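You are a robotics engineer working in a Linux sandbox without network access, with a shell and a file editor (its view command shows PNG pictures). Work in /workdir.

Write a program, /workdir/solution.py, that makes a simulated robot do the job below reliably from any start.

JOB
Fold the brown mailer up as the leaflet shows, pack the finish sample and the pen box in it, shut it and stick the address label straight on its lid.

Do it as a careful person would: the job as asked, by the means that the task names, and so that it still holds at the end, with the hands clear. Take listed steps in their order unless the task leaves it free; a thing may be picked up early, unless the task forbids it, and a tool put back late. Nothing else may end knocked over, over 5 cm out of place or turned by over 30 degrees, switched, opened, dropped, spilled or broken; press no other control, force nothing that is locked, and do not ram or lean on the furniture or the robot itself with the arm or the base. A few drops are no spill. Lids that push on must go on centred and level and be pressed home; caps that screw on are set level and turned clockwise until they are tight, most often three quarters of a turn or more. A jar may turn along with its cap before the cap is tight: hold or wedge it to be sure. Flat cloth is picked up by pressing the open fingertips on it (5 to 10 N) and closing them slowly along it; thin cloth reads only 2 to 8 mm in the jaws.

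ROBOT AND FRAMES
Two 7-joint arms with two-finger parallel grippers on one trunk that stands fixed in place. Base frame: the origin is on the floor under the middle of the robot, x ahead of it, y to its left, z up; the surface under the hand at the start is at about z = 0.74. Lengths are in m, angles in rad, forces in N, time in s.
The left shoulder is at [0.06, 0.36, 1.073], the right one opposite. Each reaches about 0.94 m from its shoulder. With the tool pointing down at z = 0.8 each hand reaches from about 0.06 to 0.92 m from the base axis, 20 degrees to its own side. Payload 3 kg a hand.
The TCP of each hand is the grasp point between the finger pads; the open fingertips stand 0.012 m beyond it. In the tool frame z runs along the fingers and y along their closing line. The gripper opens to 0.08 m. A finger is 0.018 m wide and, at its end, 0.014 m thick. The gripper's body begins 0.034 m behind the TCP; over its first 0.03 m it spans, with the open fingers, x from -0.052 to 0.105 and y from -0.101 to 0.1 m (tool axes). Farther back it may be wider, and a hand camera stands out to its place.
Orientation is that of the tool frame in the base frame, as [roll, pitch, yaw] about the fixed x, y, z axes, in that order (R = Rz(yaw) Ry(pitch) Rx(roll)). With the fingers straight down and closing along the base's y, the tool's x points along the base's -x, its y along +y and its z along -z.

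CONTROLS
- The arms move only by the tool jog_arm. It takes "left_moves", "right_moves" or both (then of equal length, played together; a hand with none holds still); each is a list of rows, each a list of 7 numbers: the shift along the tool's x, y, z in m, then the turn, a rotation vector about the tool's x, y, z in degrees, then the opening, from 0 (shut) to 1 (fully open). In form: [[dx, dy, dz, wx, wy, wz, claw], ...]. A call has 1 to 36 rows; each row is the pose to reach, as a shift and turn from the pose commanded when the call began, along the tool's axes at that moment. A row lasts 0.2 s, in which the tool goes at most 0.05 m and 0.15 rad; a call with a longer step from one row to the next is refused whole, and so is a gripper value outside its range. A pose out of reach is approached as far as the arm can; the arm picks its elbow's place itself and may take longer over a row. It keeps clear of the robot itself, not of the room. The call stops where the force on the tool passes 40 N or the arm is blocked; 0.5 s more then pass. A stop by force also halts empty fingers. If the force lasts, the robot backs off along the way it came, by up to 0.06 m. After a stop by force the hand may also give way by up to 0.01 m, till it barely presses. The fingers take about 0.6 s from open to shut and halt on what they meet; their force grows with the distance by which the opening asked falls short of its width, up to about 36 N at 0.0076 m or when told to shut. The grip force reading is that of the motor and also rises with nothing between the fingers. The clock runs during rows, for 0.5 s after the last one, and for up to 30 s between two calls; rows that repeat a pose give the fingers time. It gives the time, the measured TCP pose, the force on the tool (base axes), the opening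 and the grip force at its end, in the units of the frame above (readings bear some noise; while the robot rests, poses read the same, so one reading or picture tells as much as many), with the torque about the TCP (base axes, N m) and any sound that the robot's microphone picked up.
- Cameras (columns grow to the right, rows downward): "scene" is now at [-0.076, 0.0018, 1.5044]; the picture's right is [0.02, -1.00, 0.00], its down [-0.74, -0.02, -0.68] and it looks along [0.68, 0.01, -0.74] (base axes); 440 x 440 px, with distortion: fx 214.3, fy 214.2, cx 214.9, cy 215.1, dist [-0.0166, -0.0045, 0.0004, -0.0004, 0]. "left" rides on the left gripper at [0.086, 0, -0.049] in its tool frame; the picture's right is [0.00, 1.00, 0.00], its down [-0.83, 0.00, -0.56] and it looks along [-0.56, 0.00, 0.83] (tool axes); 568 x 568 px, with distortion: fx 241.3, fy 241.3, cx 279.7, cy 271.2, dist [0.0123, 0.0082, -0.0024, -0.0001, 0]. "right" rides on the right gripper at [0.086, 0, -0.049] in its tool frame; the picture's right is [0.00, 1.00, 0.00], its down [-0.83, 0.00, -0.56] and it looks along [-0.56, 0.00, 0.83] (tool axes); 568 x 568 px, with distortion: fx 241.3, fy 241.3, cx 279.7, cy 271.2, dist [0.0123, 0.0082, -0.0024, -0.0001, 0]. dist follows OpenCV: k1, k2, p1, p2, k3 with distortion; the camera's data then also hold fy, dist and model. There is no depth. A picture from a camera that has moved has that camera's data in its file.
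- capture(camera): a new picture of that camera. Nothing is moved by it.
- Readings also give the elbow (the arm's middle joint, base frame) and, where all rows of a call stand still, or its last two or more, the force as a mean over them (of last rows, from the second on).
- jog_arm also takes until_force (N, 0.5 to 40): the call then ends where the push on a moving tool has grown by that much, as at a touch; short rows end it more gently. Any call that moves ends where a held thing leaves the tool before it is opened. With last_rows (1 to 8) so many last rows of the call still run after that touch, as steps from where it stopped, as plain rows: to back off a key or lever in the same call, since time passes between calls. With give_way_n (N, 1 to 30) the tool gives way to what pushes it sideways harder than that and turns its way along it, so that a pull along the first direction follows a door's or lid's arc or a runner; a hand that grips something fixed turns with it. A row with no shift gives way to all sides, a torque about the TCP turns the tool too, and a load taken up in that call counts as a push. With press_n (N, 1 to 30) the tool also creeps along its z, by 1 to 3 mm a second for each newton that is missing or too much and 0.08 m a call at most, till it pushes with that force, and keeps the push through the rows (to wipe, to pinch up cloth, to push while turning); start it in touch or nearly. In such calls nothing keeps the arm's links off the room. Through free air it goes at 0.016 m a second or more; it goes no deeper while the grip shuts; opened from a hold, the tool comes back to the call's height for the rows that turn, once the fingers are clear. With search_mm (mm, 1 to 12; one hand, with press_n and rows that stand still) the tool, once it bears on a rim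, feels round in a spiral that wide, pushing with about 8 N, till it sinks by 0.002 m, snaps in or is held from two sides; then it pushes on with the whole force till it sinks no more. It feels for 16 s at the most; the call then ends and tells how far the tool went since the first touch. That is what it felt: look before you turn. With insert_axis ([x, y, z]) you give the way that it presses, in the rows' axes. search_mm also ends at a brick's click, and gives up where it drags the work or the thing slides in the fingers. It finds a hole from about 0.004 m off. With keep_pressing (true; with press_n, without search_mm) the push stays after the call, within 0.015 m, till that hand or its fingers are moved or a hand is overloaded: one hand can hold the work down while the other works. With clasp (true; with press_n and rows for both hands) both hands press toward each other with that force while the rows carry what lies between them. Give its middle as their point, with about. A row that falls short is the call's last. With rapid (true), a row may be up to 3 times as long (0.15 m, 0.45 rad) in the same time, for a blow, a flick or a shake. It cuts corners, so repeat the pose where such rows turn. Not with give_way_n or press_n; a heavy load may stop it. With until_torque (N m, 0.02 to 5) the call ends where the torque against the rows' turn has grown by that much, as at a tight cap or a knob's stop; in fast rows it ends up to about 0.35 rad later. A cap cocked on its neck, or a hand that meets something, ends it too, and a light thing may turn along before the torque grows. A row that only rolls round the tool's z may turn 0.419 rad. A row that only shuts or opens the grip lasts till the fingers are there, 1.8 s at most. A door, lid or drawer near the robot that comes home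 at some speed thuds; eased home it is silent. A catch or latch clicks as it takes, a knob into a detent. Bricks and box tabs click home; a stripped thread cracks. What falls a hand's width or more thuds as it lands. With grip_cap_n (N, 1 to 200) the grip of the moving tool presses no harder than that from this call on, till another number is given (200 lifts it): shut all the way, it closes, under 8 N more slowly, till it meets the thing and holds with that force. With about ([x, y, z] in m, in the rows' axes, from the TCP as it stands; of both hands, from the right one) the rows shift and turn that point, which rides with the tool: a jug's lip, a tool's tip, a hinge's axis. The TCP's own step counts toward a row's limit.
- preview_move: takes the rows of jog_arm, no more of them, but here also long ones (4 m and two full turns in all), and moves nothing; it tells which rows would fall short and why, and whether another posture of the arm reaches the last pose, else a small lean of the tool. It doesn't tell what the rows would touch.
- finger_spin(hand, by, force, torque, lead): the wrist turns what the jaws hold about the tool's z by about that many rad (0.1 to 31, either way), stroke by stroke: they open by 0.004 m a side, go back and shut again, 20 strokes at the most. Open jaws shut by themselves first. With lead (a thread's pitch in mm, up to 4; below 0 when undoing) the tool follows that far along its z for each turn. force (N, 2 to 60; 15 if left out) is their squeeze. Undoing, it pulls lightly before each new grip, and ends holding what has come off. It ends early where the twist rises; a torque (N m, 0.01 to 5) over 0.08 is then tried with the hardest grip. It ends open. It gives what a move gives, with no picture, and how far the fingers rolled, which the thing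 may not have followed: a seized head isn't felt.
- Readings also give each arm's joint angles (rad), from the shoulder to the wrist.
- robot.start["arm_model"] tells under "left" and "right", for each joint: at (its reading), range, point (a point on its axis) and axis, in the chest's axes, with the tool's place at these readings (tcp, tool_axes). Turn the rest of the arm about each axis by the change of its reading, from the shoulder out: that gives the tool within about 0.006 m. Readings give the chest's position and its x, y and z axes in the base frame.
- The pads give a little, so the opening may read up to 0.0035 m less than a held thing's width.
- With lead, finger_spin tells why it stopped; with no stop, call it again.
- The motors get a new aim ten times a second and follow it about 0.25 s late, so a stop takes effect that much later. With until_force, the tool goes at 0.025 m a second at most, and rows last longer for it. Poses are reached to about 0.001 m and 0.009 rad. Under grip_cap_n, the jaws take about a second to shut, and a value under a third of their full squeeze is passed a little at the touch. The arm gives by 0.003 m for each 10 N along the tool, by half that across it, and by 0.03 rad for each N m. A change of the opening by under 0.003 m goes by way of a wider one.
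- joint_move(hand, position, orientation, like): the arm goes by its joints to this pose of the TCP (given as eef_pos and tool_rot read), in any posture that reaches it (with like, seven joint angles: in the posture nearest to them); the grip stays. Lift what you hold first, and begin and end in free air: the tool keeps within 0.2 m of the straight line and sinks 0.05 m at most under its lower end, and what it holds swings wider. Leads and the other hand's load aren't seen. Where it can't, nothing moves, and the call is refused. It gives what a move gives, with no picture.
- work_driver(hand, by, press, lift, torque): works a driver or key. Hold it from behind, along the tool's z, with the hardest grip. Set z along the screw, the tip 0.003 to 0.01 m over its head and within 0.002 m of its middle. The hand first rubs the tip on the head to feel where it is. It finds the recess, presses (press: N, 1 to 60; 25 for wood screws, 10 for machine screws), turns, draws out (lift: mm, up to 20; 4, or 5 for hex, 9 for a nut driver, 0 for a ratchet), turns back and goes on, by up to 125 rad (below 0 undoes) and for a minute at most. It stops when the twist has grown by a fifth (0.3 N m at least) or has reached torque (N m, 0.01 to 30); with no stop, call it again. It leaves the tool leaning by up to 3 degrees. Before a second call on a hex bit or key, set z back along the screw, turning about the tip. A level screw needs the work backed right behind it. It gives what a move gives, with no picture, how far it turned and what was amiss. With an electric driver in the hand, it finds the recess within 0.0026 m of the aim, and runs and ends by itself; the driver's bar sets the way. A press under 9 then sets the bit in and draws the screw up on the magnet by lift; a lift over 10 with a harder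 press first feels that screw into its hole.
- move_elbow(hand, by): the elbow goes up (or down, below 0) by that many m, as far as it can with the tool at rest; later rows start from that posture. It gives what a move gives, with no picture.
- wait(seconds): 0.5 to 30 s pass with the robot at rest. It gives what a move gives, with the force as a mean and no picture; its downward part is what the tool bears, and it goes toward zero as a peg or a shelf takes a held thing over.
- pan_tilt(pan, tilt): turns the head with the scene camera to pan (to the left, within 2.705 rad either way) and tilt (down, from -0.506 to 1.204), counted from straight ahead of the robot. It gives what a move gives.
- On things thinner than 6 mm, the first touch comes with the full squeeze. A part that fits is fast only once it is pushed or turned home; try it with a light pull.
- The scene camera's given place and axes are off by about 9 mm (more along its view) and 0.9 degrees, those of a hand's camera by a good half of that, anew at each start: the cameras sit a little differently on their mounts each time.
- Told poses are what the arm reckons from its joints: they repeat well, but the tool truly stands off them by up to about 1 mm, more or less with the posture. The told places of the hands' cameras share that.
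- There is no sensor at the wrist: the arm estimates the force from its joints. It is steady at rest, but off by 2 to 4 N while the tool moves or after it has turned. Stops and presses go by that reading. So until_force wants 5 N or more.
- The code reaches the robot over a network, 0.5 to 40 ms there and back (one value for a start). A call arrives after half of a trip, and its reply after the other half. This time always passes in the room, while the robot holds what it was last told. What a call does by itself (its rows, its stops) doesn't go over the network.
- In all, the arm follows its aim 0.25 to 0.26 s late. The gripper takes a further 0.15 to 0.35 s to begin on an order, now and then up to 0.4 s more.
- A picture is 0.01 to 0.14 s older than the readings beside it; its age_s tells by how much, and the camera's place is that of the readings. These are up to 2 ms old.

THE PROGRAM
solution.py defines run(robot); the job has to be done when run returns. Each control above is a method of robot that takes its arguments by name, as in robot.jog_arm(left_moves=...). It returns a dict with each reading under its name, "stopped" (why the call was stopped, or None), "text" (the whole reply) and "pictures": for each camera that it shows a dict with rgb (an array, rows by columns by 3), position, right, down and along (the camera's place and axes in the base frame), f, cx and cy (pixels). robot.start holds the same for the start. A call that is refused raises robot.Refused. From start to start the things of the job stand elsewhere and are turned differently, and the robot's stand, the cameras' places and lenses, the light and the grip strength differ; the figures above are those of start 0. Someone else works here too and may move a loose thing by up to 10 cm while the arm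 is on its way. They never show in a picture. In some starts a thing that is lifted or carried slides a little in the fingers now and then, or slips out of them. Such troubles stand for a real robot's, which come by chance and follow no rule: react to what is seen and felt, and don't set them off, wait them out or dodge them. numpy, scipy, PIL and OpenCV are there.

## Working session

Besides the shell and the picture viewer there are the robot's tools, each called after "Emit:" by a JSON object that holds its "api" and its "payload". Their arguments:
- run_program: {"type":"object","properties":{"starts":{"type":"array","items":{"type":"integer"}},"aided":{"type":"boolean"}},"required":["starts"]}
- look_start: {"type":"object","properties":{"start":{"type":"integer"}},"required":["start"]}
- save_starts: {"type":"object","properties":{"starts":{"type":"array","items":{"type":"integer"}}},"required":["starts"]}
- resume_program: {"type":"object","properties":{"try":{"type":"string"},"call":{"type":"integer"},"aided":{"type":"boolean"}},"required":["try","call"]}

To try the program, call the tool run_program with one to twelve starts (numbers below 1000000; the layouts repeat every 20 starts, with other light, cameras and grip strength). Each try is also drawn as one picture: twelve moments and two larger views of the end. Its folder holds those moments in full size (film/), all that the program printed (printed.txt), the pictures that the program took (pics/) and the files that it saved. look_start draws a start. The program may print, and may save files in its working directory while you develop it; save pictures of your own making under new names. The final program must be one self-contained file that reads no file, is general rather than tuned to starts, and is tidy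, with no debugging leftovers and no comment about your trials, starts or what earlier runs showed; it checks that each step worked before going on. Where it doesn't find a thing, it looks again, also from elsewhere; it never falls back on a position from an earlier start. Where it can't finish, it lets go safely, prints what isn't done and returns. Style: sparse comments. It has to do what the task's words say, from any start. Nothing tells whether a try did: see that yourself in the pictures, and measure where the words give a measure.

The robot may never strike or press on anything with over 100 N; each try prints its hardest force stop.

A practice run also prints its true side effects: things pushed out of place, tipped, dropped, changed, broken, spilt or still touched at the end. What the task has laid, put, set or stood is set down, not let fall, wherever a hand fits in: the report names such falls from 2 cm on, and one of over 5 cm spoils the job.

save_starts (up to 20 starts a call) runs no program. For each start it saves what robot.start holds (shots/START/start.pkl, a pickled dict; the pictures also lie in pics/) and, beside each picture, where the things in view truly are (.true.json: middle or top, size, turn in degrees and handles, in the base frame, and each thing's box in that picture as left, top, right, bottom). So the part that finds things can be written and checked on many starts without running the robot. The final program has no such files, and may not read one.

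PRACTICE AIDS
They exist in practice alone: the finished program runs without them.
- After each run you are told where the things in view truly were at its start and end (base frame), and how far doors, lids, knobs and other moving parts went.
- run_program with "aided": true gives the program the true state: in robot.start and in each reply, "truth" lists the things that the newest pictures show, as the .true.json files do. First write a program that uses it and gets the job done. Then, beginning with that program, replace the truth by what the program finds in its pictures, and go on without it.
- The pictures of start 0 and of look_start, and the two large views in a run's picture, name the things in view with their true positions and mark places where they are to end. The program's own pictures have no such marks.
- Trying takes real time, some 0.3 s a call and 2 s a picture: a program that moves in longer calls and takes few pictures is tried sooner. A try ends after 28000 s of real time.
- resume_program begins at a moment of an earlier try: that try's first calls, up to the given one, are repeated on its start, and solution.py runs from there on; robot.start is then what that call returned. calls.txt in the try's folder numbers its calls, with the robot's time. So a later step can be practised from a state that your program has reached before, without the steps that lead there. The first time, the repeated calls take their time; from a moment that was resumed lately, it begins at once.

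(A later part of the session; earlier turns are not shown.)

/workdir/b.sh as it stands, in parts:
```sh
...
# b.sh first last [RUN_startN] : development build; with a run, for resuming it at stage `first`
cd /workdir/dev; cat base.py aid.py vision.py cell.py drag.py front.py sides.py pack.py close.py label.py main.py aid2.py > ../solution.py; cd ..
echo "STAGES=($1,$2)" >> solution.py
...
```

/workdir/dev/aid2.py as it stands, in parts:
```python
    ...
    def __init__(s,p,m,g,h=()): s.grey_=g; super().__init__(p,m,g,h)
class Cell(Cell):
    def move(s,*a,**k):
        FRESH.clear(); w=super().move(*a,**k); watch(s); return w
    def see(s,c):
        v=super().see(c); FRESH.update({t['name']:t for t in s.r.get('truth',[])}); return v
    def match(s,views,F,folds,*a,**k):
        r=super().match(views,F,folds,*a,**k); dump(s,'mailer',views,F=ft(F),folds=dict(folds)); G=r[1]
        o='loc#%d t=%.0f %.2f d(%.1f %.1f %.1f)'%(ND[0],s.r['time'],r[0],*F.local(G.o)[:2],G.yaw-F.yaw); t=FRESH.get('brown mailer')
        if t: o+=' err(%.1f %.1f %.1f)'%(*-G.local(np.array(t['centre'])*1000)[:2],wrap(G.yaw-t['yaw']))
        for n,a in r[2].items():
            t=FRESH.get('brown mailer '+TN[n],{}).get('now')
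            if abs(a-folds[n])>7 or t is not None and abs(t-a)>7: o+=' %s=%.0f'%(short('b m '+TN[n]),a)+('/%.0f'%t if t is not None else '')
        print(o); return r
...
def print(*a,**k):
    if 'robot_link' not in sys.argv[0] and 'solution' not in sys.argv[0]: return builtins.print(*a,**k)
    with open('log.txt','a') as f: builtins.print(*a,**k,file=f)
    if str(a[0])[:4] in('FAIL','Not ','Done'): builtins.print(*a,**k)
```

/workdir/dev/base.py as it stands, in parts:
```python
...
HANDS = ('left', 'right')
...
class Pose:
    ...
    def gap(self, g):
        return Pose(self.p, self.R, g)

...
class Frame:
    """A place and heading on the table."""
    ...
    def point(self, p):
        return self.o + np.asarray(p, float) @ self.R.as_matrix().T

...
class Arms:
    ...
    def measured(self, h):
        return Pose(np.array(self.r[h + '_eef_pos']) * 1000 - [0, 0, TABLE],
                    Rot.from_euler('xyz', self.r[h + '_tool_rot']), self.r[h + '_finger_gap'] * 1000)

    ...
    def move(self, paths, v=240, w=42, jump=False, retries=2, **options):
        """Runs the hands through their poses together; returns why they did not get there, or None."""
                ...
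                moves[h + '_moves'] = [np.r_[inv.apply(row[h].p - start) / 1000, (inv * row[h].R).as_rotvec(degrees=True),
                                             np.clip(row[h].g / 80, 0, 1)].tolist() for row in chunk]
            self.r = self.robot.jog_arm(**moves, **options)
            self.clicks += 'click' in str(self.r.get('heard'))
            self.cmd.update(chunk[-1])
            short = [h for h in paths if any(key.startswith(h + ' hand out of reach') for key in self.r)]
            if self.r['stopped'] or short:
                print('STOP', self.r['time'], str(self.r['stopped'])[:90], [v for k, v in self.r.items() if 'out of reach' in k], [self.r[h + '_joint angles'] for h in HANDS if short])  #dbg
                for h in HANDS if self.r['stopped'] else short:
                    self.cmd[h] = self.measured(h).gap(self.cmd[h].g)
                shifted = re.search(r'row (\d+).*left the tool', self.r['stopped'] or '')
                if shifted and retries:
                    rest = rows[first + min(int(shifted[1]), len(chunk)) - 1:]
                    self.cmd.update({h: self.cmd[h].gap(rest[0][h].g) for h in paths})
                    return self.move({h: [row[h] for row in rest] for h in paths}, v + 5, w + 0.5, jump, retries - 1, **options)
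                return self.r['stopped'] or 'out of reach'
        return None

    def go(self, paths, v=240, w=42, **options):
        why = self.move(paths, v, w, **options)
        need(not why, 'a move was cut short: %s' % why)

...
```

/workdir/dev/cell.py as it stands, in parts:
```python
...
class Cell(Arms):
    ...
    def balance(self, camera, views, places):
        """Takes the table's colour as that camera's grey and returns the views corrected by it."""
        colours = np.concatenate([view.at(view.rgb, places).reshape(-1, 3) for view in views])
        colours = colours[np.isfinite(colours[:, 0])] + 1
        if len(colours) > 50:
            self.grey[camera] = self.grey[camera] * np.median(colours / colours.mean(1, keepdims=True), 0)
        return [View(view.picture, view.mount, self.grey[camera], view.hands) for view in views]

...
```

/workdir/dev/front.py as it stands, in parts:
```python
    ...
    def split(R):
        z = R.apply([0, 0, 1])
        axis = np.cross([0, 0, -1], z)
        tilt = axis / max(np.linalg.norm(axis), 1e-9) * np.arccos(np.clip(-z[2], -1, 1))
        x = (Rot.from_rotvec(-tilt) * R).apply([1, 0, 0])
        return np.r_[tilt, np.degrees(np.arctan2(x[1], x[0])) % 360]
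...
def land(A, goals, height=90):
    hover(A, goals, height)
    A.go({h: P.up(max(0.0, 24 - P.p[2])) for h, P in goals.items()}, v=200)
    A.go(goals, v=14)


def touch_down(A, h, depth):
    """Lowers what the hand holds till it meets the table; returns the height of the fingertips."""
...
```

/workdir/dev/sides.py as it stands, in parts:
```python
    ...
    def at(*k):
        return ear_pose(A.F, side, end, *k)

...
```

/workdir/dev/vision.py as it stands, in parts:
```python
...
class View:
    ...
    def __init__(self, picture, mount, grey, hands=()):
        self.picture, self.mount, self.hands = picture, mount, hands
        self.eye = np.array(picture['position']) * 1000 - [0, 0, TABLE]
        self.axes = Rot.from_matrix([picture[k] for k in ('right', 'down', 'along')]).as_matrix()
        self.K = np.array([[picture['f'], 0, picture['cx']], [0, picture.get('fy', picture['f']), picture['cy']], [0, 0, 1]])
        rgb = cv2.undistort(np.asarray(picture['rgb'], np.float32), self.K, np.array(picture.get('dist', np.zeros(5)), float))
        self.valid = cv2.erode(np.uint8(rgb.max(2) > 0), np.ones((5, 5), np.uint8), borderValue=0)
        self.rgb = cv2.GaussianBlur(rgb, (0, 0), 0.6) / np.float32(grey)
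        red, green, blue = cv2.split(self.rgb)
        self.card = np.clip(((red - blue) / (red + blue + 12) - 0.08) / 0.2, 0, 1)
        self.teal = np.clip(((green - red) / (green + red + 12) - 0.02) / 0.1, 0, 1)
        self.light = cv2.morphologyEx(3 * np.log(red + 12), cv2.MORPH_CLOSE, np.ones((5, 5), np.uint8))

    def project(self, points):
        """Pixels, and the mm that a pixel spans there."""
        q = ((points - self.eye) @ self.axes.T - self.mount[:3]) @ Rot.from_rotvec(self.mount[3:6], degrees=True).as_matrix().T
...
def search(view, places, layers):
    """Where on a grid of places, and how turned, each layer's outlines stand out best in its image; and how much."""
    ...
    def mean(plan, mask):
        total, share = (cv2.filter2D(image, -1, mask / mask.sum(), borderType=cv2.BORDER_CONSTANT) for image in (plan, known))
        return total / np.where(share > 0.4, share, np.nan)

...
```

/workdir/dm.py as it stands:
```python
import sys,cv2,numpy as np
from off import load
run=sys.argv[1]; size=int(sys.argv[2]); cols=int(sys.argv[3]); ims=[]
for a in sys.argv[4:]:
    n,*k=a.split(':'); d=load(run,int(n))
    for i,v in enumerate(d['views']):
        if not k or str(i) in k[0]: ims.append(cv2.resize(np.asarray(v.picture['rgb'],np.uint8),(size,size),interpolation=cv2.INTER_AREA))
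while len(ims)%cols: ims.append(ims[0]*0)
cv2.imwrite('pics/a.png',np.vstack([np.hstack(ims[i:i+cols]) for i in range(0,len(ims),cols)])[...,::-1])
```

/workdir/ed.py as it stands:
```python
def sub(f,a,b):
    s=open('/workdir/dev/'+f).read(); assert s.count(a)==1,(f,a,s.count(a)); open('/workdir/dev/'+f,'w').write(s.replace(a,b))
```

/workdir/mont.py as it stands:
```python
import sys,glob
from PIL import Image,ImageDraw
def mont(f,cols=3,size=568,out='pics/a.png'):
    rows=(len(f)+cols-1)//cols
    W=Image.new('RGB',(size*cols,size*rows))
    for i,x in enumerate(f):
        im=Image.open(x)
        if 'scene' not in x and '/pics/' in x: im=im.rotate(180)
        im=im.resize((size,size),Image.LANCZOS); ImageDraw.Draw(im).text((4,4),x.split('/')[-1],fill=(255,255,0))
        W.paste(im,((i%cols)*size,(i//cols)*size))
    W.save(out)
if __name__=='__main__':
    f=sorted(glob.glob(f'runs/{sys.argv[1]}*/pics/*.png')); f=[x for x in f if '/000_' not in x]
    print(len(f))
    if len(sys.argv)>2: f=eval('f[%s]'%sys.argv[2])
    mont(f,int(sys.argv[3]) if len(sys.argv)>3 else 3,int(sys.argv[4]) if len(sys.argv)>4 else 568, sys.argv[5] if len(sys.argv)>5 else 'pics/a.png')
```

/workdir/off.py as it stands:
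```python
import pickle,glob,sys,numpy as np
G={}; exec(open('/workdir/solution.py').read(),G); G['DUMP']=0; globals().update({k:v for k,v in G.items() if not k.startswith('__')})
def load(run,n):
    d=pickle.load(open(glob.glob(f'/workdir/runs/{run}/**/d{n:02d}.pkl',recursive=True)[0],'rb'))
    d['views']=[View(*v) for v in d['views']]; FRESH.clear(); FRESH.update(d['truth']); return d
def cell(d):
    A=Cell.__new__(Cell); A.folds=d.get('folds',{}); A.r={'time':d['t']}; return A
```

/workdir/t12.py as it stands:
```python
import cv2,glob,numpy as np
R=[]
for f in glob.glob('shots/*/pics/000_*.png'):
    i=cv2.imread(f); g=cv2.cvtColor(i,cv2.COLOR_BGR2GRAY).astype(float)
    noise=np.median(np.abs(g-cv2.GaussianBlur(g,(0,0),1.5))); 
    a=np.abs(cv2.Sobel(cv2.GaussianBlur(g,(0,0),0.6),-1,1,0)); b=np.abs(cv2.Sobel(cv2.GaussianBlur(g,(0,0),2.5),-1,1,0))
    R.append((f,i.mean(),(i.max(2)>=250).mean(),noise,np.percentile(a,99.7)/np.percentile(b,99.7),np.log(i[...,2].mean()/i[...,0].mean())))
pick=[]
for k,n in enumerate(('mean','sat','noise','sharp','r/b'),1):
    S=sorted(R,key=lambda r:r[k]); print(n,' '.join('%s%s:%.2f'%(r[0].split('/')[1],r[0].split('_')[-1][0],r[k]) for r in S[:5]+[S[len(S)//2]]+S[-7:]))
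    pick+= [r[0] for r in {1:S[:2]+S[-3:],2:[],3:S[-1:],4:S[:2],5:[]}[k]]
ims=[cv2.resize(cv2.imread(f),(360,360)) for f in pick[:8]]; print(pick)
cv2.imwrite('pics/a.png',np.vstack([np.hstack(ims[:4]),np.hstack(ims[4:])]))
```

```bash
cd /workdir && grep -rh "left the tool" runs/*/log.txt runs/*/printed.txt | cut -c1-220 | sort | uniq | head -8; grep -rh "passed its limit" runs/*/printed.txt | awk '{ if (length($0)>200) print }' | cut -c1-600 | head -3; python dm.py 096_start315 400 3 1 2>&1 | tail -1; ls runs/096_start315 runs/096_start315/pics | head -60; ./lg 096_start315
```

```text
STOP 397.8 stopped in row 6 (right hand): the held thing left the tool; the commanded pose is now the [] []
STOP 398.3 stopped in row 1 (right hand): the held thing left the tool; the commanded pose is now the [] []
STOP 438.1 stopped in row 6 (right hand): the held thing left the tool; the commanded pose is now the [] []
STOP 470.8 stopped in row 6 (right hand): the held thing left the tool; the commanded pose is now the [] []
STOP 478.8 stopped in row 5 (right hand): the held thing left the tool; the commanded pose is now the [] []
STOP 485.7 stopped in row 6 (right hand): the held thing left the tool; the commanded pose is now the [] []
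STOP 487.3 stopped in row 3 (right hand): the held thing left the tool; the commanded pose is now the [] []
STOP 494.3 stopped in row 3 (right hand): the held thing left the tool; the commanded pose is now the [] []
IndexError: list index out of range
runs/096_start315:
calls.txt
film
film.png
log.txt
pics
printed.txt
solution.py
state0.txt

runs/096_start315/pics:
000_left.json
000_left.png
000_right.json
000_right.png
000_scene.json
000_scene.png
001_scene.json
001_scene.png
003_left.json
003_left.png
004_right.json
004_right.png
007_left.json
007_left.png
008_right.json
008_right.png
009_scene.json
009_scene.png
012_left.json
012_left.png
013_right.json
013_right.png
015_left.json
015_left.png
016_right.json
016_right.png
017_scene.json
017_scene.png
020_left.json
020_left.png
021_right.json
021_right.png
023_left.json
023_left.png
024_right.json
024_right.png
025_scene.json
025_scene.png
026_left.json
026_left.png
027_right.json
027_right.png
== s0 [0.1,-0.3,0.1,2.3,0.0,1.1,0.1] [0.1,0.2,0.1,2.0,-0.0,0.9,0.2] t=0.0
survey 0.52 [-6.7, -11.8, 0.2, -0.6, 0.8, -0.2, 0.1, 0.0, 0.0, -0.0, -0.5, 3.8, -1.1, -4.7, 0.3, 0.1, 0.1, 0.1, -0.5]
survey 0.55 [-6.8, -11.8, 0.1, -4.2, -0.4, 2.6, -0.2, 0.4, -0.1, 0.0, -0.6, 4.0, -1.4, -4.8, 0.3, 0.0, 0.1, 0.0, -0.6]
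survey 0.53 [-6.9, -11.9, 0.2, -0.8, 0.5, 0.8, -0.0, 0.1, 0.0, 0.0, -0.5, 3.7, -1.5, -5.1, 0.3, 0.0, 0.1, 0.1, -0.5]
FAILED the views of the flat mailer do not agree
```

```bash
cd /workdir && python - <<'E'
from mont import mont
d='runs/096_start315/pics/'
mont([d+x for x in('000_left.png','003_left.png','007_left.png','000_right.png','000_scene.png','026_left.png')],3,440)
E
```

```text
(no output)
```

View /workdir/pics/a.png

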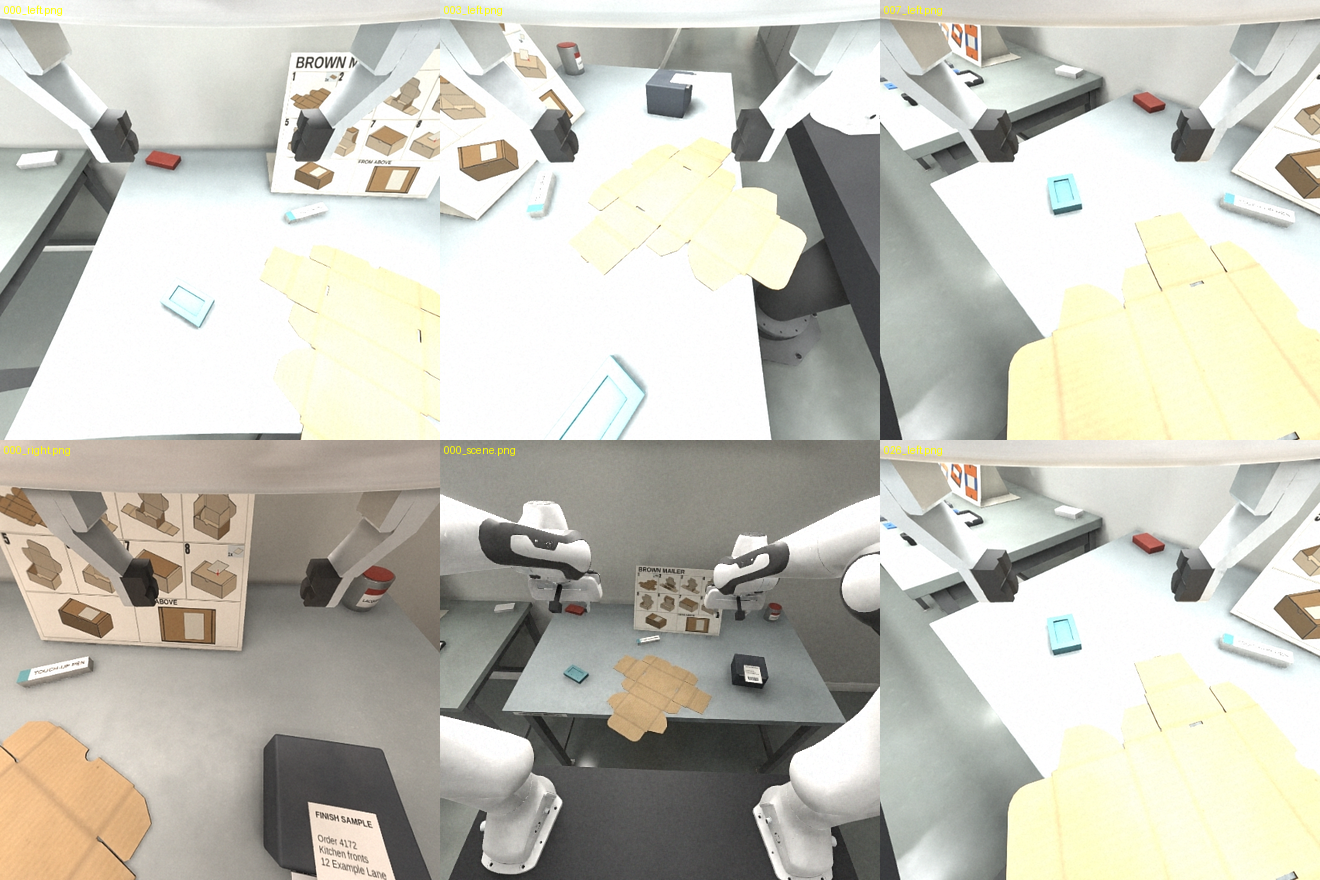

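```bash
cd /workdir && cat > /tmp/e.py <<'E'
from ed import sub
sub('vision.py', """        self.rgb = cv2.GaussianBlur(rgb, (0, 0), 0.6) / np.float32(grey)
        red, green, blue = cv2.split(self.rgb)
        self.card = np.clip(((red - blue) / (red + blue + 12) - 0.08) / 0.2, 0, 1)
        self.teal = np.clip(((green - red) / (green + red + 12) - 0.02) / 0.1, 0, 1)
        self.light = cv2.morphologyEx(3 * np.log(red + 12), cv2.MORPH_CLOSE, np.ones((5, 5), np.uint8))
""", """        self.rgb = cv2.GaussianBlur(rgb, (0, 0), 0.6)
        red, green, blue = cv2.split(np.float32(np.minimum(self.rgb / grey, 255 / max(grey))))
        # Where a picture is overexposed, little is left of a colour, and that little counts for more.
        washed = np.clip((self.rgb.max(2) - 238) / 12, 0, 1)
        self.card = np.clip(((1 + 3 * washed) * (red - blue) / (red + blue + 12) - 0.08) / 0.2, 0, 1)
        self.teal = np.clip(((1 + 2 * washed) * (green - red) / (green + red + 12) - 0.02) / 0.1, 0, 1)
        self.light = cv2.morphologyEx(3 * np.log(self.rgb[..., 0] + 12), cv2.MORPH_CLOSE, np.ones((5, 5), np.uint8))
""")
sub('cell.py', """        colours = colours[np.isfinite(colours[:, 0])] + 1
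        if len(colours) > 50:
            self.grey[camera] = self.grey[camera] * np.median(colours / colours.mean(1, keepdims=True), 0)
""", """        colours = colours[colours.max(1) < 248] + 1
        if len(colours) > 50:
            self.grey[camera] = np.median(colours / colours.mean(1, keepdims=True), 0)
        print('grey', camera, len(colours), self.grey[camera].round(3))  #dbg
""")
sub('base.py', """                for h in HANDS if self.r['stopped'] else short:
                    self.cmd[h] = self.measured(h).gap(self.cmd[h].g)
                shifted = re.search(r'row (\\d+).*left the tool', self.r['stopped'] or '')
                if shifted and retries:
                    rest = rows[first + min(int(shifted[1]), len(chunk)) - 1:]
                    self.cmd.update({h: self.cmd[h].gap(rest[0][h].g) for h in paths})
                    return self.move({h: [row[h] for row in rest] for h in paths}, v + 5, w + 0.5, jump, retries - 1, **options)
                return self.r['stopped'] or 'out of reach'
""", """                why, meant = self.r['stopped'] or 'out of reach', dict(self.cmd)
                for h in HANDS if self.r['stopped'] else short:
                    self.cmd[h] = self.measured(h).gap(self.cmd[h].g)
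                stop = re.search(r'row (\\d+) \\((left|right) hand', why)
                if not (stop and retries and ('left the tool' in why or stop[2] not in paths)):
                    return why
                # A thing that shifts in the fingers, or a jolt to the hand that holds still, need not end the move.
                if stop[2] not in paths and self.move({stop[2]: meant[stop[2]]}, v=14, retries=0):
                    return why
                rest = rows[first + min(int(stop[1]), len(chunk)) - 1:]
                self.cmd.update({h: self.cmd[h].gap(rest[0][h].g) for h in paths})
                return self.move({h: [row[h] for row in rest] for h in paths}, v + 5, w + 0.5, jump, retries - 1, **options)
""")
sub('front.py', """    A.go(goals, v=14)


def touch""", """    if A.move(goals, v=14):
        A.go(goals, v=8)


def touch""")
sub('aid2.py', """class Cell(Cell):
""", """GAIN={}
class Cell(Cell):
    def look(s,c):
        p=super().look(c)
        if c in GAIN: p={**p,'rgb':np.clip(np.asarray(p['rgb'],float)*GAIN[c],0,255).astype(np.uint8)}
        return p
""")
E
PYTHONPATH=. python /tmp/e.py && ./b.sh 0 1 && python t12.py | head -2
```

```text
mean 2035l:103.29 2062s:103.40 2035s:105.08 2038s:105.45 2063s:105.98 4s:130.62 2008l:161.84 19l:161.84 2046r:164.19 2007l:165.57 12l:171.67 2001l:178.30 2016l:183.41
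sat 3l:0.00 2019l:0.00 2031r:0.00 2035s:0.00 2035l:0.00 2076l:0.00 2051s:0.07 10s:0.08 2071s:0.08 2052s:0.08 2021s:0.09 2002r:0.11 2016l:0.22
```

Emit:
{"api": "run_program", "payload": {"starts": [315,2016,2001,2002], "aided": true}}

```text
start 315: the program ran to its end; ended at 103 s after 67 calls; force stops 0; side effects: none; picture: runs/102_start315/film.png
truly, at the start (base frame, m): brown mailer middle [0.503, 0.001, 0.741], turned 60.0 degrees; finish sample middle [0.521, 0.348, 0.748], turned 60.0 degrees; brown mailer inside top [0.5, 0.003, 0.743], turned 60.0 degrees; pen box middle [0.739, 0.063, 0.748], turned -72.0 degrees; address label middle [0.499, -0.349, 0.815], turned -97.0 degrees; label feeder middle [0.541, -0.354, 0.777], turned -97.0 degrees; brown mailer left front ear middle [0.521, -0.127, 0.741], turned to -0.0 degrees (shut 90.0, open 0.0); brown mailer front wall middle [0.573, -0.039, 0.741], turned to 0.0 degrees (shut 90.0, open 0.0); brown mailer left wall top middle [0.431, -0.125, 0.741], turned to -0.0 degrees (shut 90.0, open 0.0); brown mailer left inner wall middle [0.415, -0.153, 0.741], turned to -0.0 degrees (shut 90.0, open 0.0); brown mailer left outer wall middle [0.447, -0.097, 0.741], turned to -0.0 degrees (shut 90.0, open 0.0); leaflet middle [0.902, -0.076, 0.873], turned -94.0 degrees; brown mailer right inner wall middle [0.592, 0.155, 0.741], turned to -0.0 degrees (shut 90.0, open 0.0); brown mailer right back ear middle [0.485, 0.13, 0.741], turned to 0.0 degrees (shut 90.0, open 0.0); brown mailer right lid wing middle [0.411, 0.162, 0.741], turned to 0.0 degrees (shut 90.0, open 0.0); brown mailer right wall top middle [0.576, 0.128, 0.741], turned to -0.0 degrees (shut 90.0, open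 0.0)
truly, at the end (base frame, m): brown mailer middle [0.488, -0.002, 0.742], turned 61.0 degrees; finish sample middle [0.591, 0.451, 0.748], turned 0.0 degrees; brown mailer inside top [0.484, 0.0, 0.743], turned 61.0 degrees; pen box middle [0.611, 0.448, 0.765], turned 90.0 degrees; address label middle [0.499, -0.349, 0.815], turned -97.0 degrees; label feeder middle [0.541, -0.354, 0.777], turned -97.0 degrees; brown mailer left front ear middle [0.507, -0.13, 0.742], turned to 0.0 degrees (shut 90.0, open 0.0); brown mailer left inner wall middle [0.4, -0.157, 0.742], turned to -0.0 degrees (shut 90.0, open 0.0); brown mailer right inner wall middle [0.575, 0.153, 0.742], turned to -0.0 degrees (shut 90.0, open 0.0); brown mailer left wall top middle [0.416, -0.129, 0.742], turned to -0.0 degrees (shut 90.0, open 0.0); brown mailer left outer wall middle [0.432, -0.1, 0.742], turned to -0.0 degrees (shut 90.0, open 0.0); brown mailer right wall top middle [0.559, 0.125, 0.742], turned to -0.0 degrees (shut 90.0, open 0.0); brown mailer right back ear middle [0.469, 0.127, 0.742], turned to 0.0 degrees (shut 90.0, open 0.0); brown mailer right lid wing middle [0.394, 0.159, 0.742], turned to 0.0 degrees (shut 90.0, open 0.0); brown mailer right outer wall middle [0.543, 0.097, 0.742], turned to -0.0 degrees (shut 90.0, open 0.0); brown mailer front wall middle [0.558, -0.041, 0.742], turned to -0.0 degrees (shut 90.0, open 0.0)
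truly, parts that move: brown mailer left front ear turns from 90 (shut) to 0 (open) degrees: -0 at the start, -0 to -0 on the way, 0 at the end; brown mailer front wall turns from 90 (shut) to 0 (open) degrees: 0 at the start, 0 to 0 on the way, -0 at the end; brown mailer left wall top turns from 90 (shut) to 0 (open) degrees: -0 at the start, -0 to -0 on the way, -0 at the end; brown mailer left inner wall turns from 90 (shut) to 0 (open) degrees: -0 at the start, -0 to -0 on the way, -0 at the end; brown mailer left outer wall turns from 90 (shut) to 0 (open) degrees: -0 at the start, -0 to -0 on the way, -0 at the end; brown mailer right inner wall turns from 90 (shut) to 0 (open) degrees: -0 at the start, -0 to -0 on the way, -0 at the end; brown mailer right back ear turns from 90 (shut) to 0 (open) degrees: 0 at the start, 0 to 0 on the way, 0 at the end; brown mailer right lid wing turns from 90 (shut) to 0 (open) degrees: 0 at the start, 0 to 0 on the way, 0 at the end
FAILED the finish sample was not found

start 2016: the program ran to its end; ended at 78 s after 49 calls; force stops 0; side effects: none; picture: runs/102_start2016/film.png
truly, at the start (base frame, m): brown mailer middle [0.455, 0.114, 0.741], turned -66.0 degrees; finish sample middle [0.369, 0.372, 0.748], turned 56.0 degrees; brown mailer inside top [0.458, 0.116, 0.743], turned -66.0 degrees; pen box middle [0.522, 0.359, 0.748], turned -124.0 degrees; address label middle [0.426, -0.245, 0.815], turned -100.0 degrees; leaflet middle [0.815, 0.008, 0.873], turned -94.0 degrees; brown mailer left inner wall middle [0.382, 0.276, 0.741], turned to -0.0 degrees (shut 90.0, open 0.0); brown mailer left wall top middle [0.395, 0.247, 0.741], turned to -0.0 degrees (shut 90.0, open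 0.0); brown mailer right back ear middle [0.569, 0.053, 0.741], turned to 0.0 degrees (shut 90.0, open 0.0); brown mailer right lid wing middle [0.64, 0.094, 0.741], turned to 0.0 degrees (shut 90.0, open 0.0); brown mailer right inner wall middle [0.528, -0.048, 0.741], turned to -0.0 degrees (shut 90.0, open 0.0); brown mailer left outer wall middle [0.408, 0.217, 0.741], turned to -0.0 degrees (shut 90.0, open 0.0); brown mailer right wall top middle [0.514, -0.019, 0.741], turned to -0.0 degrees (shut 90.0, open 0.0); brown mailer left back ear middle [0.485, 0.24, 0.741], turned to 0.0 degrees (shut 90.0, open 0.0); brown mailer right outer wall middle [0.501, 0.011, 0.741], turned to -0.0 degrees (shut 90.0, open 0.0); brown mailer left front ear middle [0.34, 0.175, 0.741], turned to -0.0 degrees (shut 90.0, open 0.0)
truly, at the end (base frame, m): brown mailer middle [0.455, 0.114, 0.741], turned -66.0 degrees; finish sample middle [0.591, 0.495, 0.748], turned 0.0 degrees; brown mailer inside top [0.458, 0.116, 0.743], turned -66.0 degrees; pen box middle [0.61, 0.495, 0.765], turned -90.0 degrees; address label middle [0.426, -0.245, 0.815], turned -100.0 degrees; label feeder middle [0.469, -0.252, 0.777], turned -100.0 degrees; brown mailer left lid wing middle [0.563, 0.265, 0.741], turned to 0.0 degrees (shut 90.0, open 0.0); brown mailer right inner wall middle [0.528, -0.048, 0.741], turned to -0.0 degrees (shut 90.0, open 0.0); brown mailer right wall top middle [0.514, -0.019, 0.741], turned to -0.0 degrees (shut 90.0, open 0.0); painted swatch middle [0.865, 0.57, 0.749], turned -109.0 degrees; brown mailer left back ear middle [0.485, 0.24, 0.741], turned to 0.0 degrees (shut 90.0, open 0.0); brown mailer right front ear middle [0.424, -0.012, 0.741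], turned to -0.0 degrees (shut 90.0, open 0.0); brown mailer right outer wall middle [0.501, 0.011, 0.741], turned to -0.0 degrees (shut 90.0, open 0.0); brown mailer tuck flap middle [0.67, 0.211, 0.741], turned to -0.0 degrees (shut 90.0, open 0.0); brown mailer left inner wall middle [0.382, 0.276, 0.741], turned to -0.0 degrees (shut 90.0, open 0.0); brown mailer lid middle [0.601, 0.18, 0.741], turned to -0.0 degrees (shut 90.0, open 0.0)
truly, parts that move: brown mailer left inner wall turns from 90 (shut) to 0 (open) degrees: -0 at the start, -0 to -0 on the way, -0 at the end; brown mailer left wall top turns from 90 (shut) to 0 (open) degrees: -0 at the start, -0 to -0 on the way, -0 at the end; brown mailer right back ear turns from 90 (shut) to 0 (open) degrees: 0 at the start, 0 to 0 on the way, 0 at the end; brown mailer right lid wing turns from 90 (shut) to 0 (open) degrees: 0 at the start, 0 to 0 on the way, 0 at the end; brown mailer right inner wall turns from 90 (shut) to 0 (open) degrees: -0 at the start, -0 to -0 on the way, -0 at the end; brown mailer left outer wall turns from 90 (shut) to 0 (open) degrees: -0 at the start, -0 to -0 on the way, -0 at the end; brown mailer right wall top turns from 90 (shut) to 0 (open) degrees: -0 at the start, -0 to -0 on the way, -0 at the end; brown mailer left back ear turns from 90 (shut) to 0 (open) degrees: 0 at the start, 0 to 0 on the way, 0 at the end

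start 2001: the program ran to its end; ended at 115 s after 75 calls; force stops 0; side effects: none; picture: runs/102_start2001/film.png
truly, at the start (base frame, m): brown mailer middle [0.505, -0.067, 0.741], turned -94.0 degrees; finish sample middle [0.55, 0.23, 0.748], turned -93.0 degrees; brown mailer inside top [0.509, -0.067, 0.743], turned -94.0 degrees; pen box middle [0.737, 0.15, 0.748], turned 17.0 degrees; address label middle [0.598, -0.364, 0.815], turned -58.0 degrees; label feeder middle [0.635, -0.341, 0.777], turned -58.0 degrees; brown mailer left inner wall middle [0.518, 0.11, 0.741], turned to -0.0 degrees (shut 90.0, open 0.0); brown mailer left wall top middle [0.516, 0.078, 0.741], turned to -0.0 degrees (shut 90.0, open 0.0); brown mailer right inner wall middle [0.493, -0.244, 0.741], turned to -0.0 degrees (shut 90.0, open 0.0); brown mailer right wall top middle [0.495, -0.213, 0.741], turned to -0.0 degrees (shut 90.0, open 0.0); brown mailer right back ear middle [0.578, -0.175, 0.741], turned to 0.0 degrees (shut 90.0, open 0.0); brown mailer left outer wall middle [0.513, 0.046, 0.741], turned to -0.0 degrees (shut 90.0, open 0.0); brown mailer right outer wall middle [0.497, -0.18, 0.741], turned to -0.0 degrees (shut 90.0, open 0.0); brown mailer right lid wing middle [0.659, -0.172, 0.741], turned to 0.0 degrees (shut 90.0, open 0.0); brown mailer left front ear middle [0.433, 0.041, 0.741], turned to -0.0 degrees (shut 90.0, open 0.0); brown mailer left back ear middle [0.592, 0.03, 0.741], turned to 0.0 degrees (shut 90.0, open 0.0)
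truly, at the end (base frame, m): brown mailer middle [0.505, -0.067, 0.741], turned -94.0 degrees; finish sample middle [0.592, 0.448, 0.748], turned -180.0 degrees; brown mailer inside top [0.509, -0.067, 0.743], turned -94.0 degrees; pen box middle [0.611, 0.447, 0.765], turned 91.0 degrees; address label middle [0.598, -0.364, 0.815], turned -58.0 degrees; label feeder middle [0.635, -0.341, 0.777], turned -58.0 degrees; brown mailer right inner wall middle [0.493, -0.244, 0.741], turned to -0.0 degrees (shut 90.0, open 0.0); brown mailer right wall top middle [0.495, -0.213, 0.741], turned to -0.0 degrees (shut 90.0, open 0.0); brown mailer right back ear middle [0.578, -0.175, 0.741], turned to 0.0 degrees (shut 90.0, open 0.0); brown mailer right lid wing middle [0.659, -0.172, 0.741], turned to 0.0 degrees (shut 90.0, open 0.0); brown mailer right outer wall middle [0.497, -0.18, 0.741], turned to -0.0 degrees (shut 90.0, open 0.0); brown mailer right front ear middle [0.419, -0.164, 0.741], turned to -0.0 degrees (shut 90.0, open 0.0); brown mailer back wall middle [0.586, -0.073, 0.741], turned to -0.0 degrees (shut 90.0, open 0.0); brown mailer lid middle [0.665, -0.078, 0.741], turned to -0.0 degrees (shut 90.0, open 0.0); brown mailer tuck flap middle [0.741, -0.084, 0.741], turned to -0.0 degrees (shut 90.0, open 0.0); brown mailer left inner wall middle [0.518, 0.11, 0.741], turned to -0.0 degrees (shut 90.0, open 0.0)
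truly, parts that move: brown mailer left inner wall turns from 90 (shut) to 0 (open) degrees: -0 at the start, -0 to -0 on the way, -0 at the end; brown mailer left wall top turns from 90 (shut) to 0 (open) degrees: -0 at the start, -0 to -0 on the way, -0 at the end; brown mailer right inner wall turns from 90 (shut) to 0 (open) degrees: -0 at the start, -0 to -0 on the way, -0 at the end; brown mailer right wall top turns from 90 (shut) to 0 (open) degrees: -0 at the start, -0 to -0 on the way, -0 at the end; brown mailer right back ear turns from 90 (shut) to 0 (open) degrees: 0 at the start, 0 to 0 on the way, 0 at the end; brown mailer left outer wall turns from 90 (shut) to 0 (open) degrees: -0 at the start, -0 to -0 on the way, -0 at the end; brown mailer right outer wall turns from 90 (shut) to 0 (open) degrees: -0 at the start, -0 to -0 on the way, -0 at the end; brown mailer right lid wing turns from 90 (shut) to 0 (open) degrees: 0 at the start, 0 to 0 on the way, 0 at the end

start 2002: the program ran to its end; ended at 60 s after 35 calls; force stops 0; side effects: none; picture: runs/102_start2002/film.png
truly, at the start (base frame, m): brown mailer middle [0.436, -0.181, 0.741], turned -116.0 degrees; finish sample middle [0.485, 0.192, 0.748], turned -87.0 degrees; brown mailer inside top [0.44, -0.183, 0.743], turned -116.0 degrees; pen box middle [0.6, 0.127, 0.748], turned -115.0 degrees; address label middle [0.422, -0.505, 0.815], turned -90.0 degrees; brown mailer left inner wall middle [0.515, -0.021, 0.741], turned to -0.0 degrees (shut 90.0, open 0.0); brown mailer left wall top middle [0.501, -0.05, 0.741], turned to -0.0 degrees (shut 90.0, open 0.0); brown mailer left front ear middle [0.41, -0.054, 0.741], turned to -0.0 degrees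 (shut 90.0, open 0.0); brown mailer left outer wall middle [0.486, -0.079, 0.741], turned to -0.0 degrees (shut 90.0, open 0.0); label feeder middle [0.465, -0.505, 0.777], turned -90.0 degrees; brown mailer left back ear middle [0.553, -0.124, 0.741], turned to 0.0 degrees (shut 90.0, open 0.0); brown mailer front wall middle [0.364, -0.145, 0.741], turned to 0.0 degrees (shut 90.0, open 0.0); brown mailer right lid wing middle [0.54, -0.336, 0.741], turned to 0.0 degrees (shut 90.0, open 0.0); brown mailer left lid wing middle [0.622, -0.168, 0.741], turned to 0.0 degrees (shut 90.0, open 0.0); brown mailer back wall middle [0.509, -0.217, 0.741], turned to -0.0 degrees (shut 90.0, open 0.0); brown mailer right back ear middle [0.463, -0.308, 0.741], turned to 0.0 degrees (shut 90.0, open 0.0)
truly, at the end (base frame, m): brown mailer middle [0.436, -0.181, 0.741], turned -116.0 degrees; finish sample middle [0.587, 0.45, 0.748], turned -180.0 degrees; brown mailer inside top [0.44, -0.183, 0.743], turned -116.0 degrees; pen box middle [0.609, 0.45, 0.765], turned -89.0 degrees; address label middle [0.422, -0.505, 0.815], turned -90.0 degrees; label feeder middle [0.465, -0.505, 0.777], turned -90.0 degrees; brown mailer right lid wing middle [0.54, -0.336, 0.741], turned to 0.0 degrees (shut 90.0, open 0.0); brown mailer right back ear middle [0.463, -0.308, 0.741], turned to 0.0 degrees (shut 90.0, open 0.0); brown mailer right inner wall middle [0.358, -0.341, 0.741], turned to -0.0 degrees (shut 90.0, open 0.0); brown mailer right wall top middle [0.372, -0.312, 0.741], turned to -0.0 degrees (shut 90.0, open 0.0); brown mailer tuck flap middle [0.648, -0.285, 0.741], turned to -0.0 degrees (shut 90.0, open 0.0); brown mailer right outer wall middle [0.387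, -0.282, 0.741], turned to -0.0 degrees (shut 90.0, open 0.0); brown mailer lid middle [0.581, -0.252, 0.741], turned to -0.0 degrees (shut 90.0, open 0.0); painted swatch middle [0.915, 0.37, 0.749], turned -109.0 degrees; brown mailer back wall middle [0.509, -0.217, 0.741], turned to -0.0 degrees (shut 90.0, open 0.0); brown mailer right front ear middle [0.32, -0.238, 0.741], turned to -0.0 degrees (shut 90.0, open 0.0)
truly, parts that move: brown mailer left inner wall turns from 90 (shut) to 0 (open) degrees: -0 at the start, -0 to -0 on the way, -0 at the end; brown mailer left wall top turns from 90 (shut) to 0 (open) degrees: -0 at the start, -0 to -0 on the way, -0 at the end; brown mailer left front ear turns from 90 (shut) to 0 (open) degrees: -0 at the start, -0 to -0 on the way, -0 at the end; brown mailer left outer wall turns from 90 (shut) to 0 (open) degrees: -0 at the start, -0 to -0 on the way, -0 at the end; brown mailer left back ear turns from 90 (shut) to 0 (open) degrees: 0 at the start, 0 to 0 on the way, 0 at the end; brown mailer front wall turns from 90 (shut) to 0 (open) degrees: 0 at the start, 0 to 0 on the way, 0 at the end; brown mailer right lid wing turns from 90 (shut) to 0 (open) degrees: 0 at the start, 0 to 0 on the way, 0 at the end; brown mailer left lid wing turns from 90 (shut) to 0 (open) degrees: 0 at the start, 0 to 0 on the way, 0 at the end
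```

```bash
cd /workdir && for s in 315 2016 2001; do echo "--$s"; W=130 ./lg 102_start$s | grep -v "^carried\|^==" ; done; ls runs/102_start315/*.pkl | wc -l; python - <<'E'
from off import *
for n in range(1,30):
    try: d=load('102_start315',n)
    except: break
    print(n,d['kind'][:3],round(d['t']),d['I'] and np.round(d['I']),end='; ')
E
```

```text
--315
grey scene 8183 [0.985 1.019 0.998]
grey left 1151 [0.936 1.007 1.06 ]
grey right 5242 [1.033 1.007 0.96 ]
survey 0.95 [-6.5, -11.9, 0.1, -4.6, -1.0, 3.7, -0.1, 0.1, -0.6, 0.0, -0.6, 4.0, -1.1, -4.9, 0.3, 0.1, -0.0, 0.1, -0.5]
edge 345.6 [2.0, -5.7, 2.3, 0.1, -0.8, -0.5, -0.1, -0.6]
fin(516 339 -120) pen(735 63 -72) add(498 -346 -96)
add 0.46 0.99 top 75 (499 -350 -98) err -0.5 -1.4 -0.5
pen 0.43 0.16 top 34 (472 267 -118) err -267.0 204.1 -46.2
fin 0.72 0.93 top 17 (522 347 -120) err 0.5 -1.1 0.5
   fin held t=26 -1 1 9 -0 0
   fin at t=31 591 451 8 0 0
pen 0.47 0.16 top 34 (606 510 90) err -132.7 447.2 -17.7
fin 0.89 0.99 top 17 (591 449 -180) err -0.2 -1.9 -0.2
pen 0.86 0.99 top 17 (737 60 -71) err -1.5 -2.7 0.5
   pen at t=48 648 62 8 -72 0
pen 0.57 0.80 top 17 (646 61 -72) err -1.7 -1.2 0.2
   pen held t=56 1 -0 9 -0 1
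   pen at t=63 611 448 25 90 0
pen 0.66 0.44 top 17 (611 441 90) err 0.1 -6.9 -0.3
fin 0.48 0.55 top 17 (553 449 -180) err -37.7 -2.0 -0.1
pen 0.58 0.42 top 17 (612 445 90) err 0.7 -3.4 -0.3
fin 0.53 0.58 top 17 (554 450 -181) err -37.1 -1.3 -1.3
pen 0.58 0.42 top 17 (612 445 90) err 0.9 -3.4 -0.4
fin 0.52 0.56 top 17 (554 450 -181) err -37.0 -1.4 -1.3
pen 0.89 0.42 top 17 (611 454 89) err 0.3 5.6 -0.5
fin 0.56 0.58 top 17 (572 468 -90) err -19.0 17.4 89.7
pen 0.58 0.42 top 17 (612 445 90) err 0.6 -3.2 -0.4
fin 0.55 0.58 top 17 (554 450 -181) err -37.2 -1.3 -1.2
FAILED the finish sample was not found
--2016
grey scene 8183 [0.975 1.008 1.018]
grey left 5052 [0.98  1.001 1.018]
grey right 4438 [0.964 1.008 1.028]
survey 0.98 [-25.0, -11.1, 0.2, -3.5, 1.1, -1.1, 0.3, 0.1, 0.3, -0.0, -0.4, 3.6, -3.4, 2.4, 0.2, 0.2, 0.0, -0.0, -0.5]
edge 245.1 [-9.8, 14.5, 3.1, -0.0, 0.6, 0.4, 0.0, -0.6]
fin(362 366 -126) pen(521 360 -126) add(423 -244 -96)
add 0.51 0.99 top 75 (426 -245 -100) err 0.1 -0.3 0.0
pen 0.39 0.20 top 34 (319 297 -121) err -202.8 -62.4 2.9
fin 0.79 0.99 top 17 (369 373 -124) err 0.2 1.0 0.0
   fin held t=29 1 -0 9 -0 0
STOP 31.1 stopped in row 10 (left hand): the held thing left the tool; the commanded pose is now the [] []
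   fin at t=32 441 412 8 39 0
pen 1.02 0.98 top 17 (522 360 -124) err 0.4 0.9 -0.3
pen 0.82 0.99 top 17 (522 360 -124) err -0.1 1.4 -0.3
fin 0.67 0.99 top 17 (441 412 -141) err -0.5 0.5 -0.4
   fin held t=49 0 1 11 0 0
   fin held t=51 -1 0 16 -0 0
   fin at t=54 591 495 8 0 0
pen 1.01 0.98 top 17 (522 360 -124) err 0.0 1.1 -0.3
fin 0.92 0.99 top 17 (591 496 -180) err -0.2 0.6 0.2
pen 0.82 0.99 top 17 (522 360 -124) err -0.0 0.9 -0.4
   pen held t=65 -0 -0 10 0 0
   pen at t=69 610 495 25 -90 0
pen 1.07 0.99 top 34 (610 496 -90) err 0.4 1.0 0.4
fin 0.88 0.97 top 17 (591 496 -179) err 0.2 0.8 0.6
pen 1.22 0.99 top 34 (610 496 -90) err -0.0 1.1 0.0
--2001
grey scene 8183 [1.02  1.007 0.974]
grey left 4581 [1.038 1.003 0.959]
grey right 4801 [1.013 1.001 0.986]
survey 0.98 [18.1, -13.7, 2.1, -3.3, -0.5, -7.8, -0.3, -0.4, 0.1, -0.0, -0.6, -2.0, -0.4, -1.1, 0.0, 0.0, 0.4, -0.1, -0.5]
edge 344.5 [13.8, 5.4, -7.7, 0.3, -0.2, -0.4, -0.0, -0.5]
fin(542 228 -102) pen(734 150 18) add(597 -364 -60)
add 0.53 0.99 top 75 (599 -365 -58) err 0.9 -1.3 -0.1
pen 0.40 0.14 top 17 (520 145 -103) err -216.7 -5.2 60.4
fin 0.80 0.99 top 17 (549 231 -93) err -0.8 0.6 -0.1
   fin held t=27 0 -0 9 -0 0
STOP 30.0 stopped in row 12 (left hand): the held thing left the tool; the commanded pose is now the [] []
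   fin at t=31 563 323 8 -129 0
pen 0.48 0.21 top 34 (478 348 155) err -259.1 198.2 -42.4
fin 0.68 0.99 top 17 (563 322 -129) err 0.2 -1.3 -0.1
pen 0.39 0.15 top 34 (507 249 -122) err -230.2 99.1 40.6
fin 0.66 0.99 top 17 (563 323 -129) err 0.2 -0.4 -0.3
   fin held t=44 -1 0 10 0 0
STOP 46.9 stopped in row 10 (left hand): the held thing left the tool; the commanded pose is now the [] []
   fin at t=48 573 359 8 -144 0
   fin at t=49 573 356 8 -145 0
pen 0.49 0.30 top 17 (552 359 -145) err -184.9 209.0 18.3
fin 0.60 0.99 top 17 (572 355 -145) err -0.7 -0.6 0.1
pen 0.40 0.14 top 17 (511 291 -140) err -225.6 140.8 22.8
fin 0.68 0.99 top 17 (572 356 -145) err -0.7 0.2 0.2
   fin held t=60 -0 0 9 -0 0
STOP 61.8 stopped in row 7 (left hand): the held thing left the tool; the commanded pose is now the  [] []
   fin at t=63 572 359 8 -145 0
   fin at t=64 571 352 8 -147 0
pen 0.51 0.30 top 17 (572 370 33) err -165.1 219.6 15.9
fin 0.60 0.99 top 17 (571 351 -147) err -0.4 -0.8 -0.2
pen 0.41 0.14 top 17 (507 290 -143) err -230.3 139.7 20.0
fin 0.68 0.97 top 17 (571 352 -147) err -0.4 -0.3 -0.1
   fin held t=75 -2 -0 9 0 0
   fin at t=79 592 448 8 -180 0
pen 0.49 0.14 top 17 (604 512 98) err -133.4 361.7 80.9
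fin 0.84 0.99 top 17 (591 448 -180) err -0.8 -0.1 0.2
pen 0.97 0.99 top 17 (737 150 17) err 0.3 -0.0 0.1
   pen at t=93 693 150 8 17 0
pen 0.98 0.99 top 17 (692 150 17) err -0.9 -0.1 0.0
   pen held t=101 -1 0 9 1 0
   pen at t=106 611 447 25 91 0
pen 0.89 0.99 top 34 (611 447 91) err -0.2 -0.1 0.4
fin 0.72 0.97 top 17 (591 448 -179) err -0.9 0.1 0.6
pen 1.17 0.99 top 34 (611 448 91) err -0.3 1.0 0.3
17
1 add 18 [ 499. -350.  -98.]; 2 pen 21 [ 472.  267. -118.]; 3 fin 21 [ 522.  347. -120.]; 4 pen 34 [606. 510.  90.]; 5 fin 34 [ 591.  449. -180.]; 6 pen 37 [737.  60. -71.]; 7 pen 51 [646.  61. -72.]; 8 pen 68 [611. 441.  90.]; 9 fin 68 [ 553.  449. -180.]; 10 pen 74 [612. 445.  90.]; 11 fin 74 [ 554.  450. -181.]; 12 pen 80 [612. 445.  90.]; 13 fin 80 [ 554.  450. -181.]; 14 pen 89 [611. 454.  89.]; 15 fin 89 [572. 468. -90.]; 16 pen 96 [612. 445.  90.]; 17 fin 96 [ 554.  450. -181.]; 
```

```bash
cd /workdir && grep -l "(left hand): the held thing left" runs/*/log.txt; grep -l "^carried" runs/*/log.txt | sed 's/.*start//; s/\/.*//' | sort -n | uniq | tr '\n' ' '; python dm.py 102_start315 440 3 7 8 14
```

```text
runs/102_start2001/log.txt
runs/102_start2016/log.txt
3 8 11 14 16 19 20 21 22 23 24 25 26 27 28 29 30 31 32 33 34 35 36 45 46 47 55 140 258 315 712 1003 2001 2002 2016 4556 20004 90013 543210 777777 
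```

View /workdir/pics/a.png

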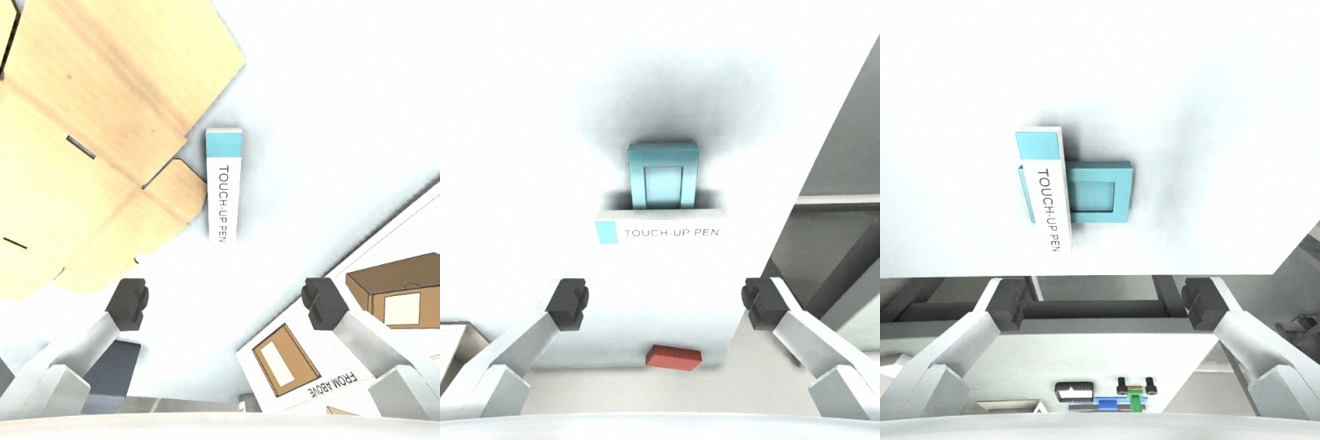

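```bash
cd /workdir && python - <<'E'
from off import *
import cv2
ims=[]
for run,n,top in(('102_start315',8,34),('102_start315',14,34),('102_start315',7,17),('102_start2016',9,17),('102_start2016',12,34),('102_start2002',6,17)):
    d=load(run,n); t=d['truth']['pen box']; v=d['views'][0]; F=Frame(*np.array(t['centre'][:2])*1000,t['yaw'])
    g=np.mgrid[-70:70:0.25,-22:22:0.25,top:top+1][...,0].transpose(1,2,0)
    im=np.nan_to_num(v.at(v.rgb,F.point(g))).transpose(1,0,2)[::-1].astype(np.uint8).copy()
    for x in range(-60,70,10): cv2.line(im,((x+70)*4,0),((x+70)*4,10 if x else 25),(255,0,0))
    for y in range(-20,21,5): cv2.line(im,(0,(y+22)*4),(10 if y else 25,(y+22)*4),(255,0,0))
    ims.append(im)
cv2.imwrite('pics/a.png',np.hstack([np.vstack(ims[:3]),np.vstack(ims[3:])])[...,::-1])
E
```

```text
(no output)
```

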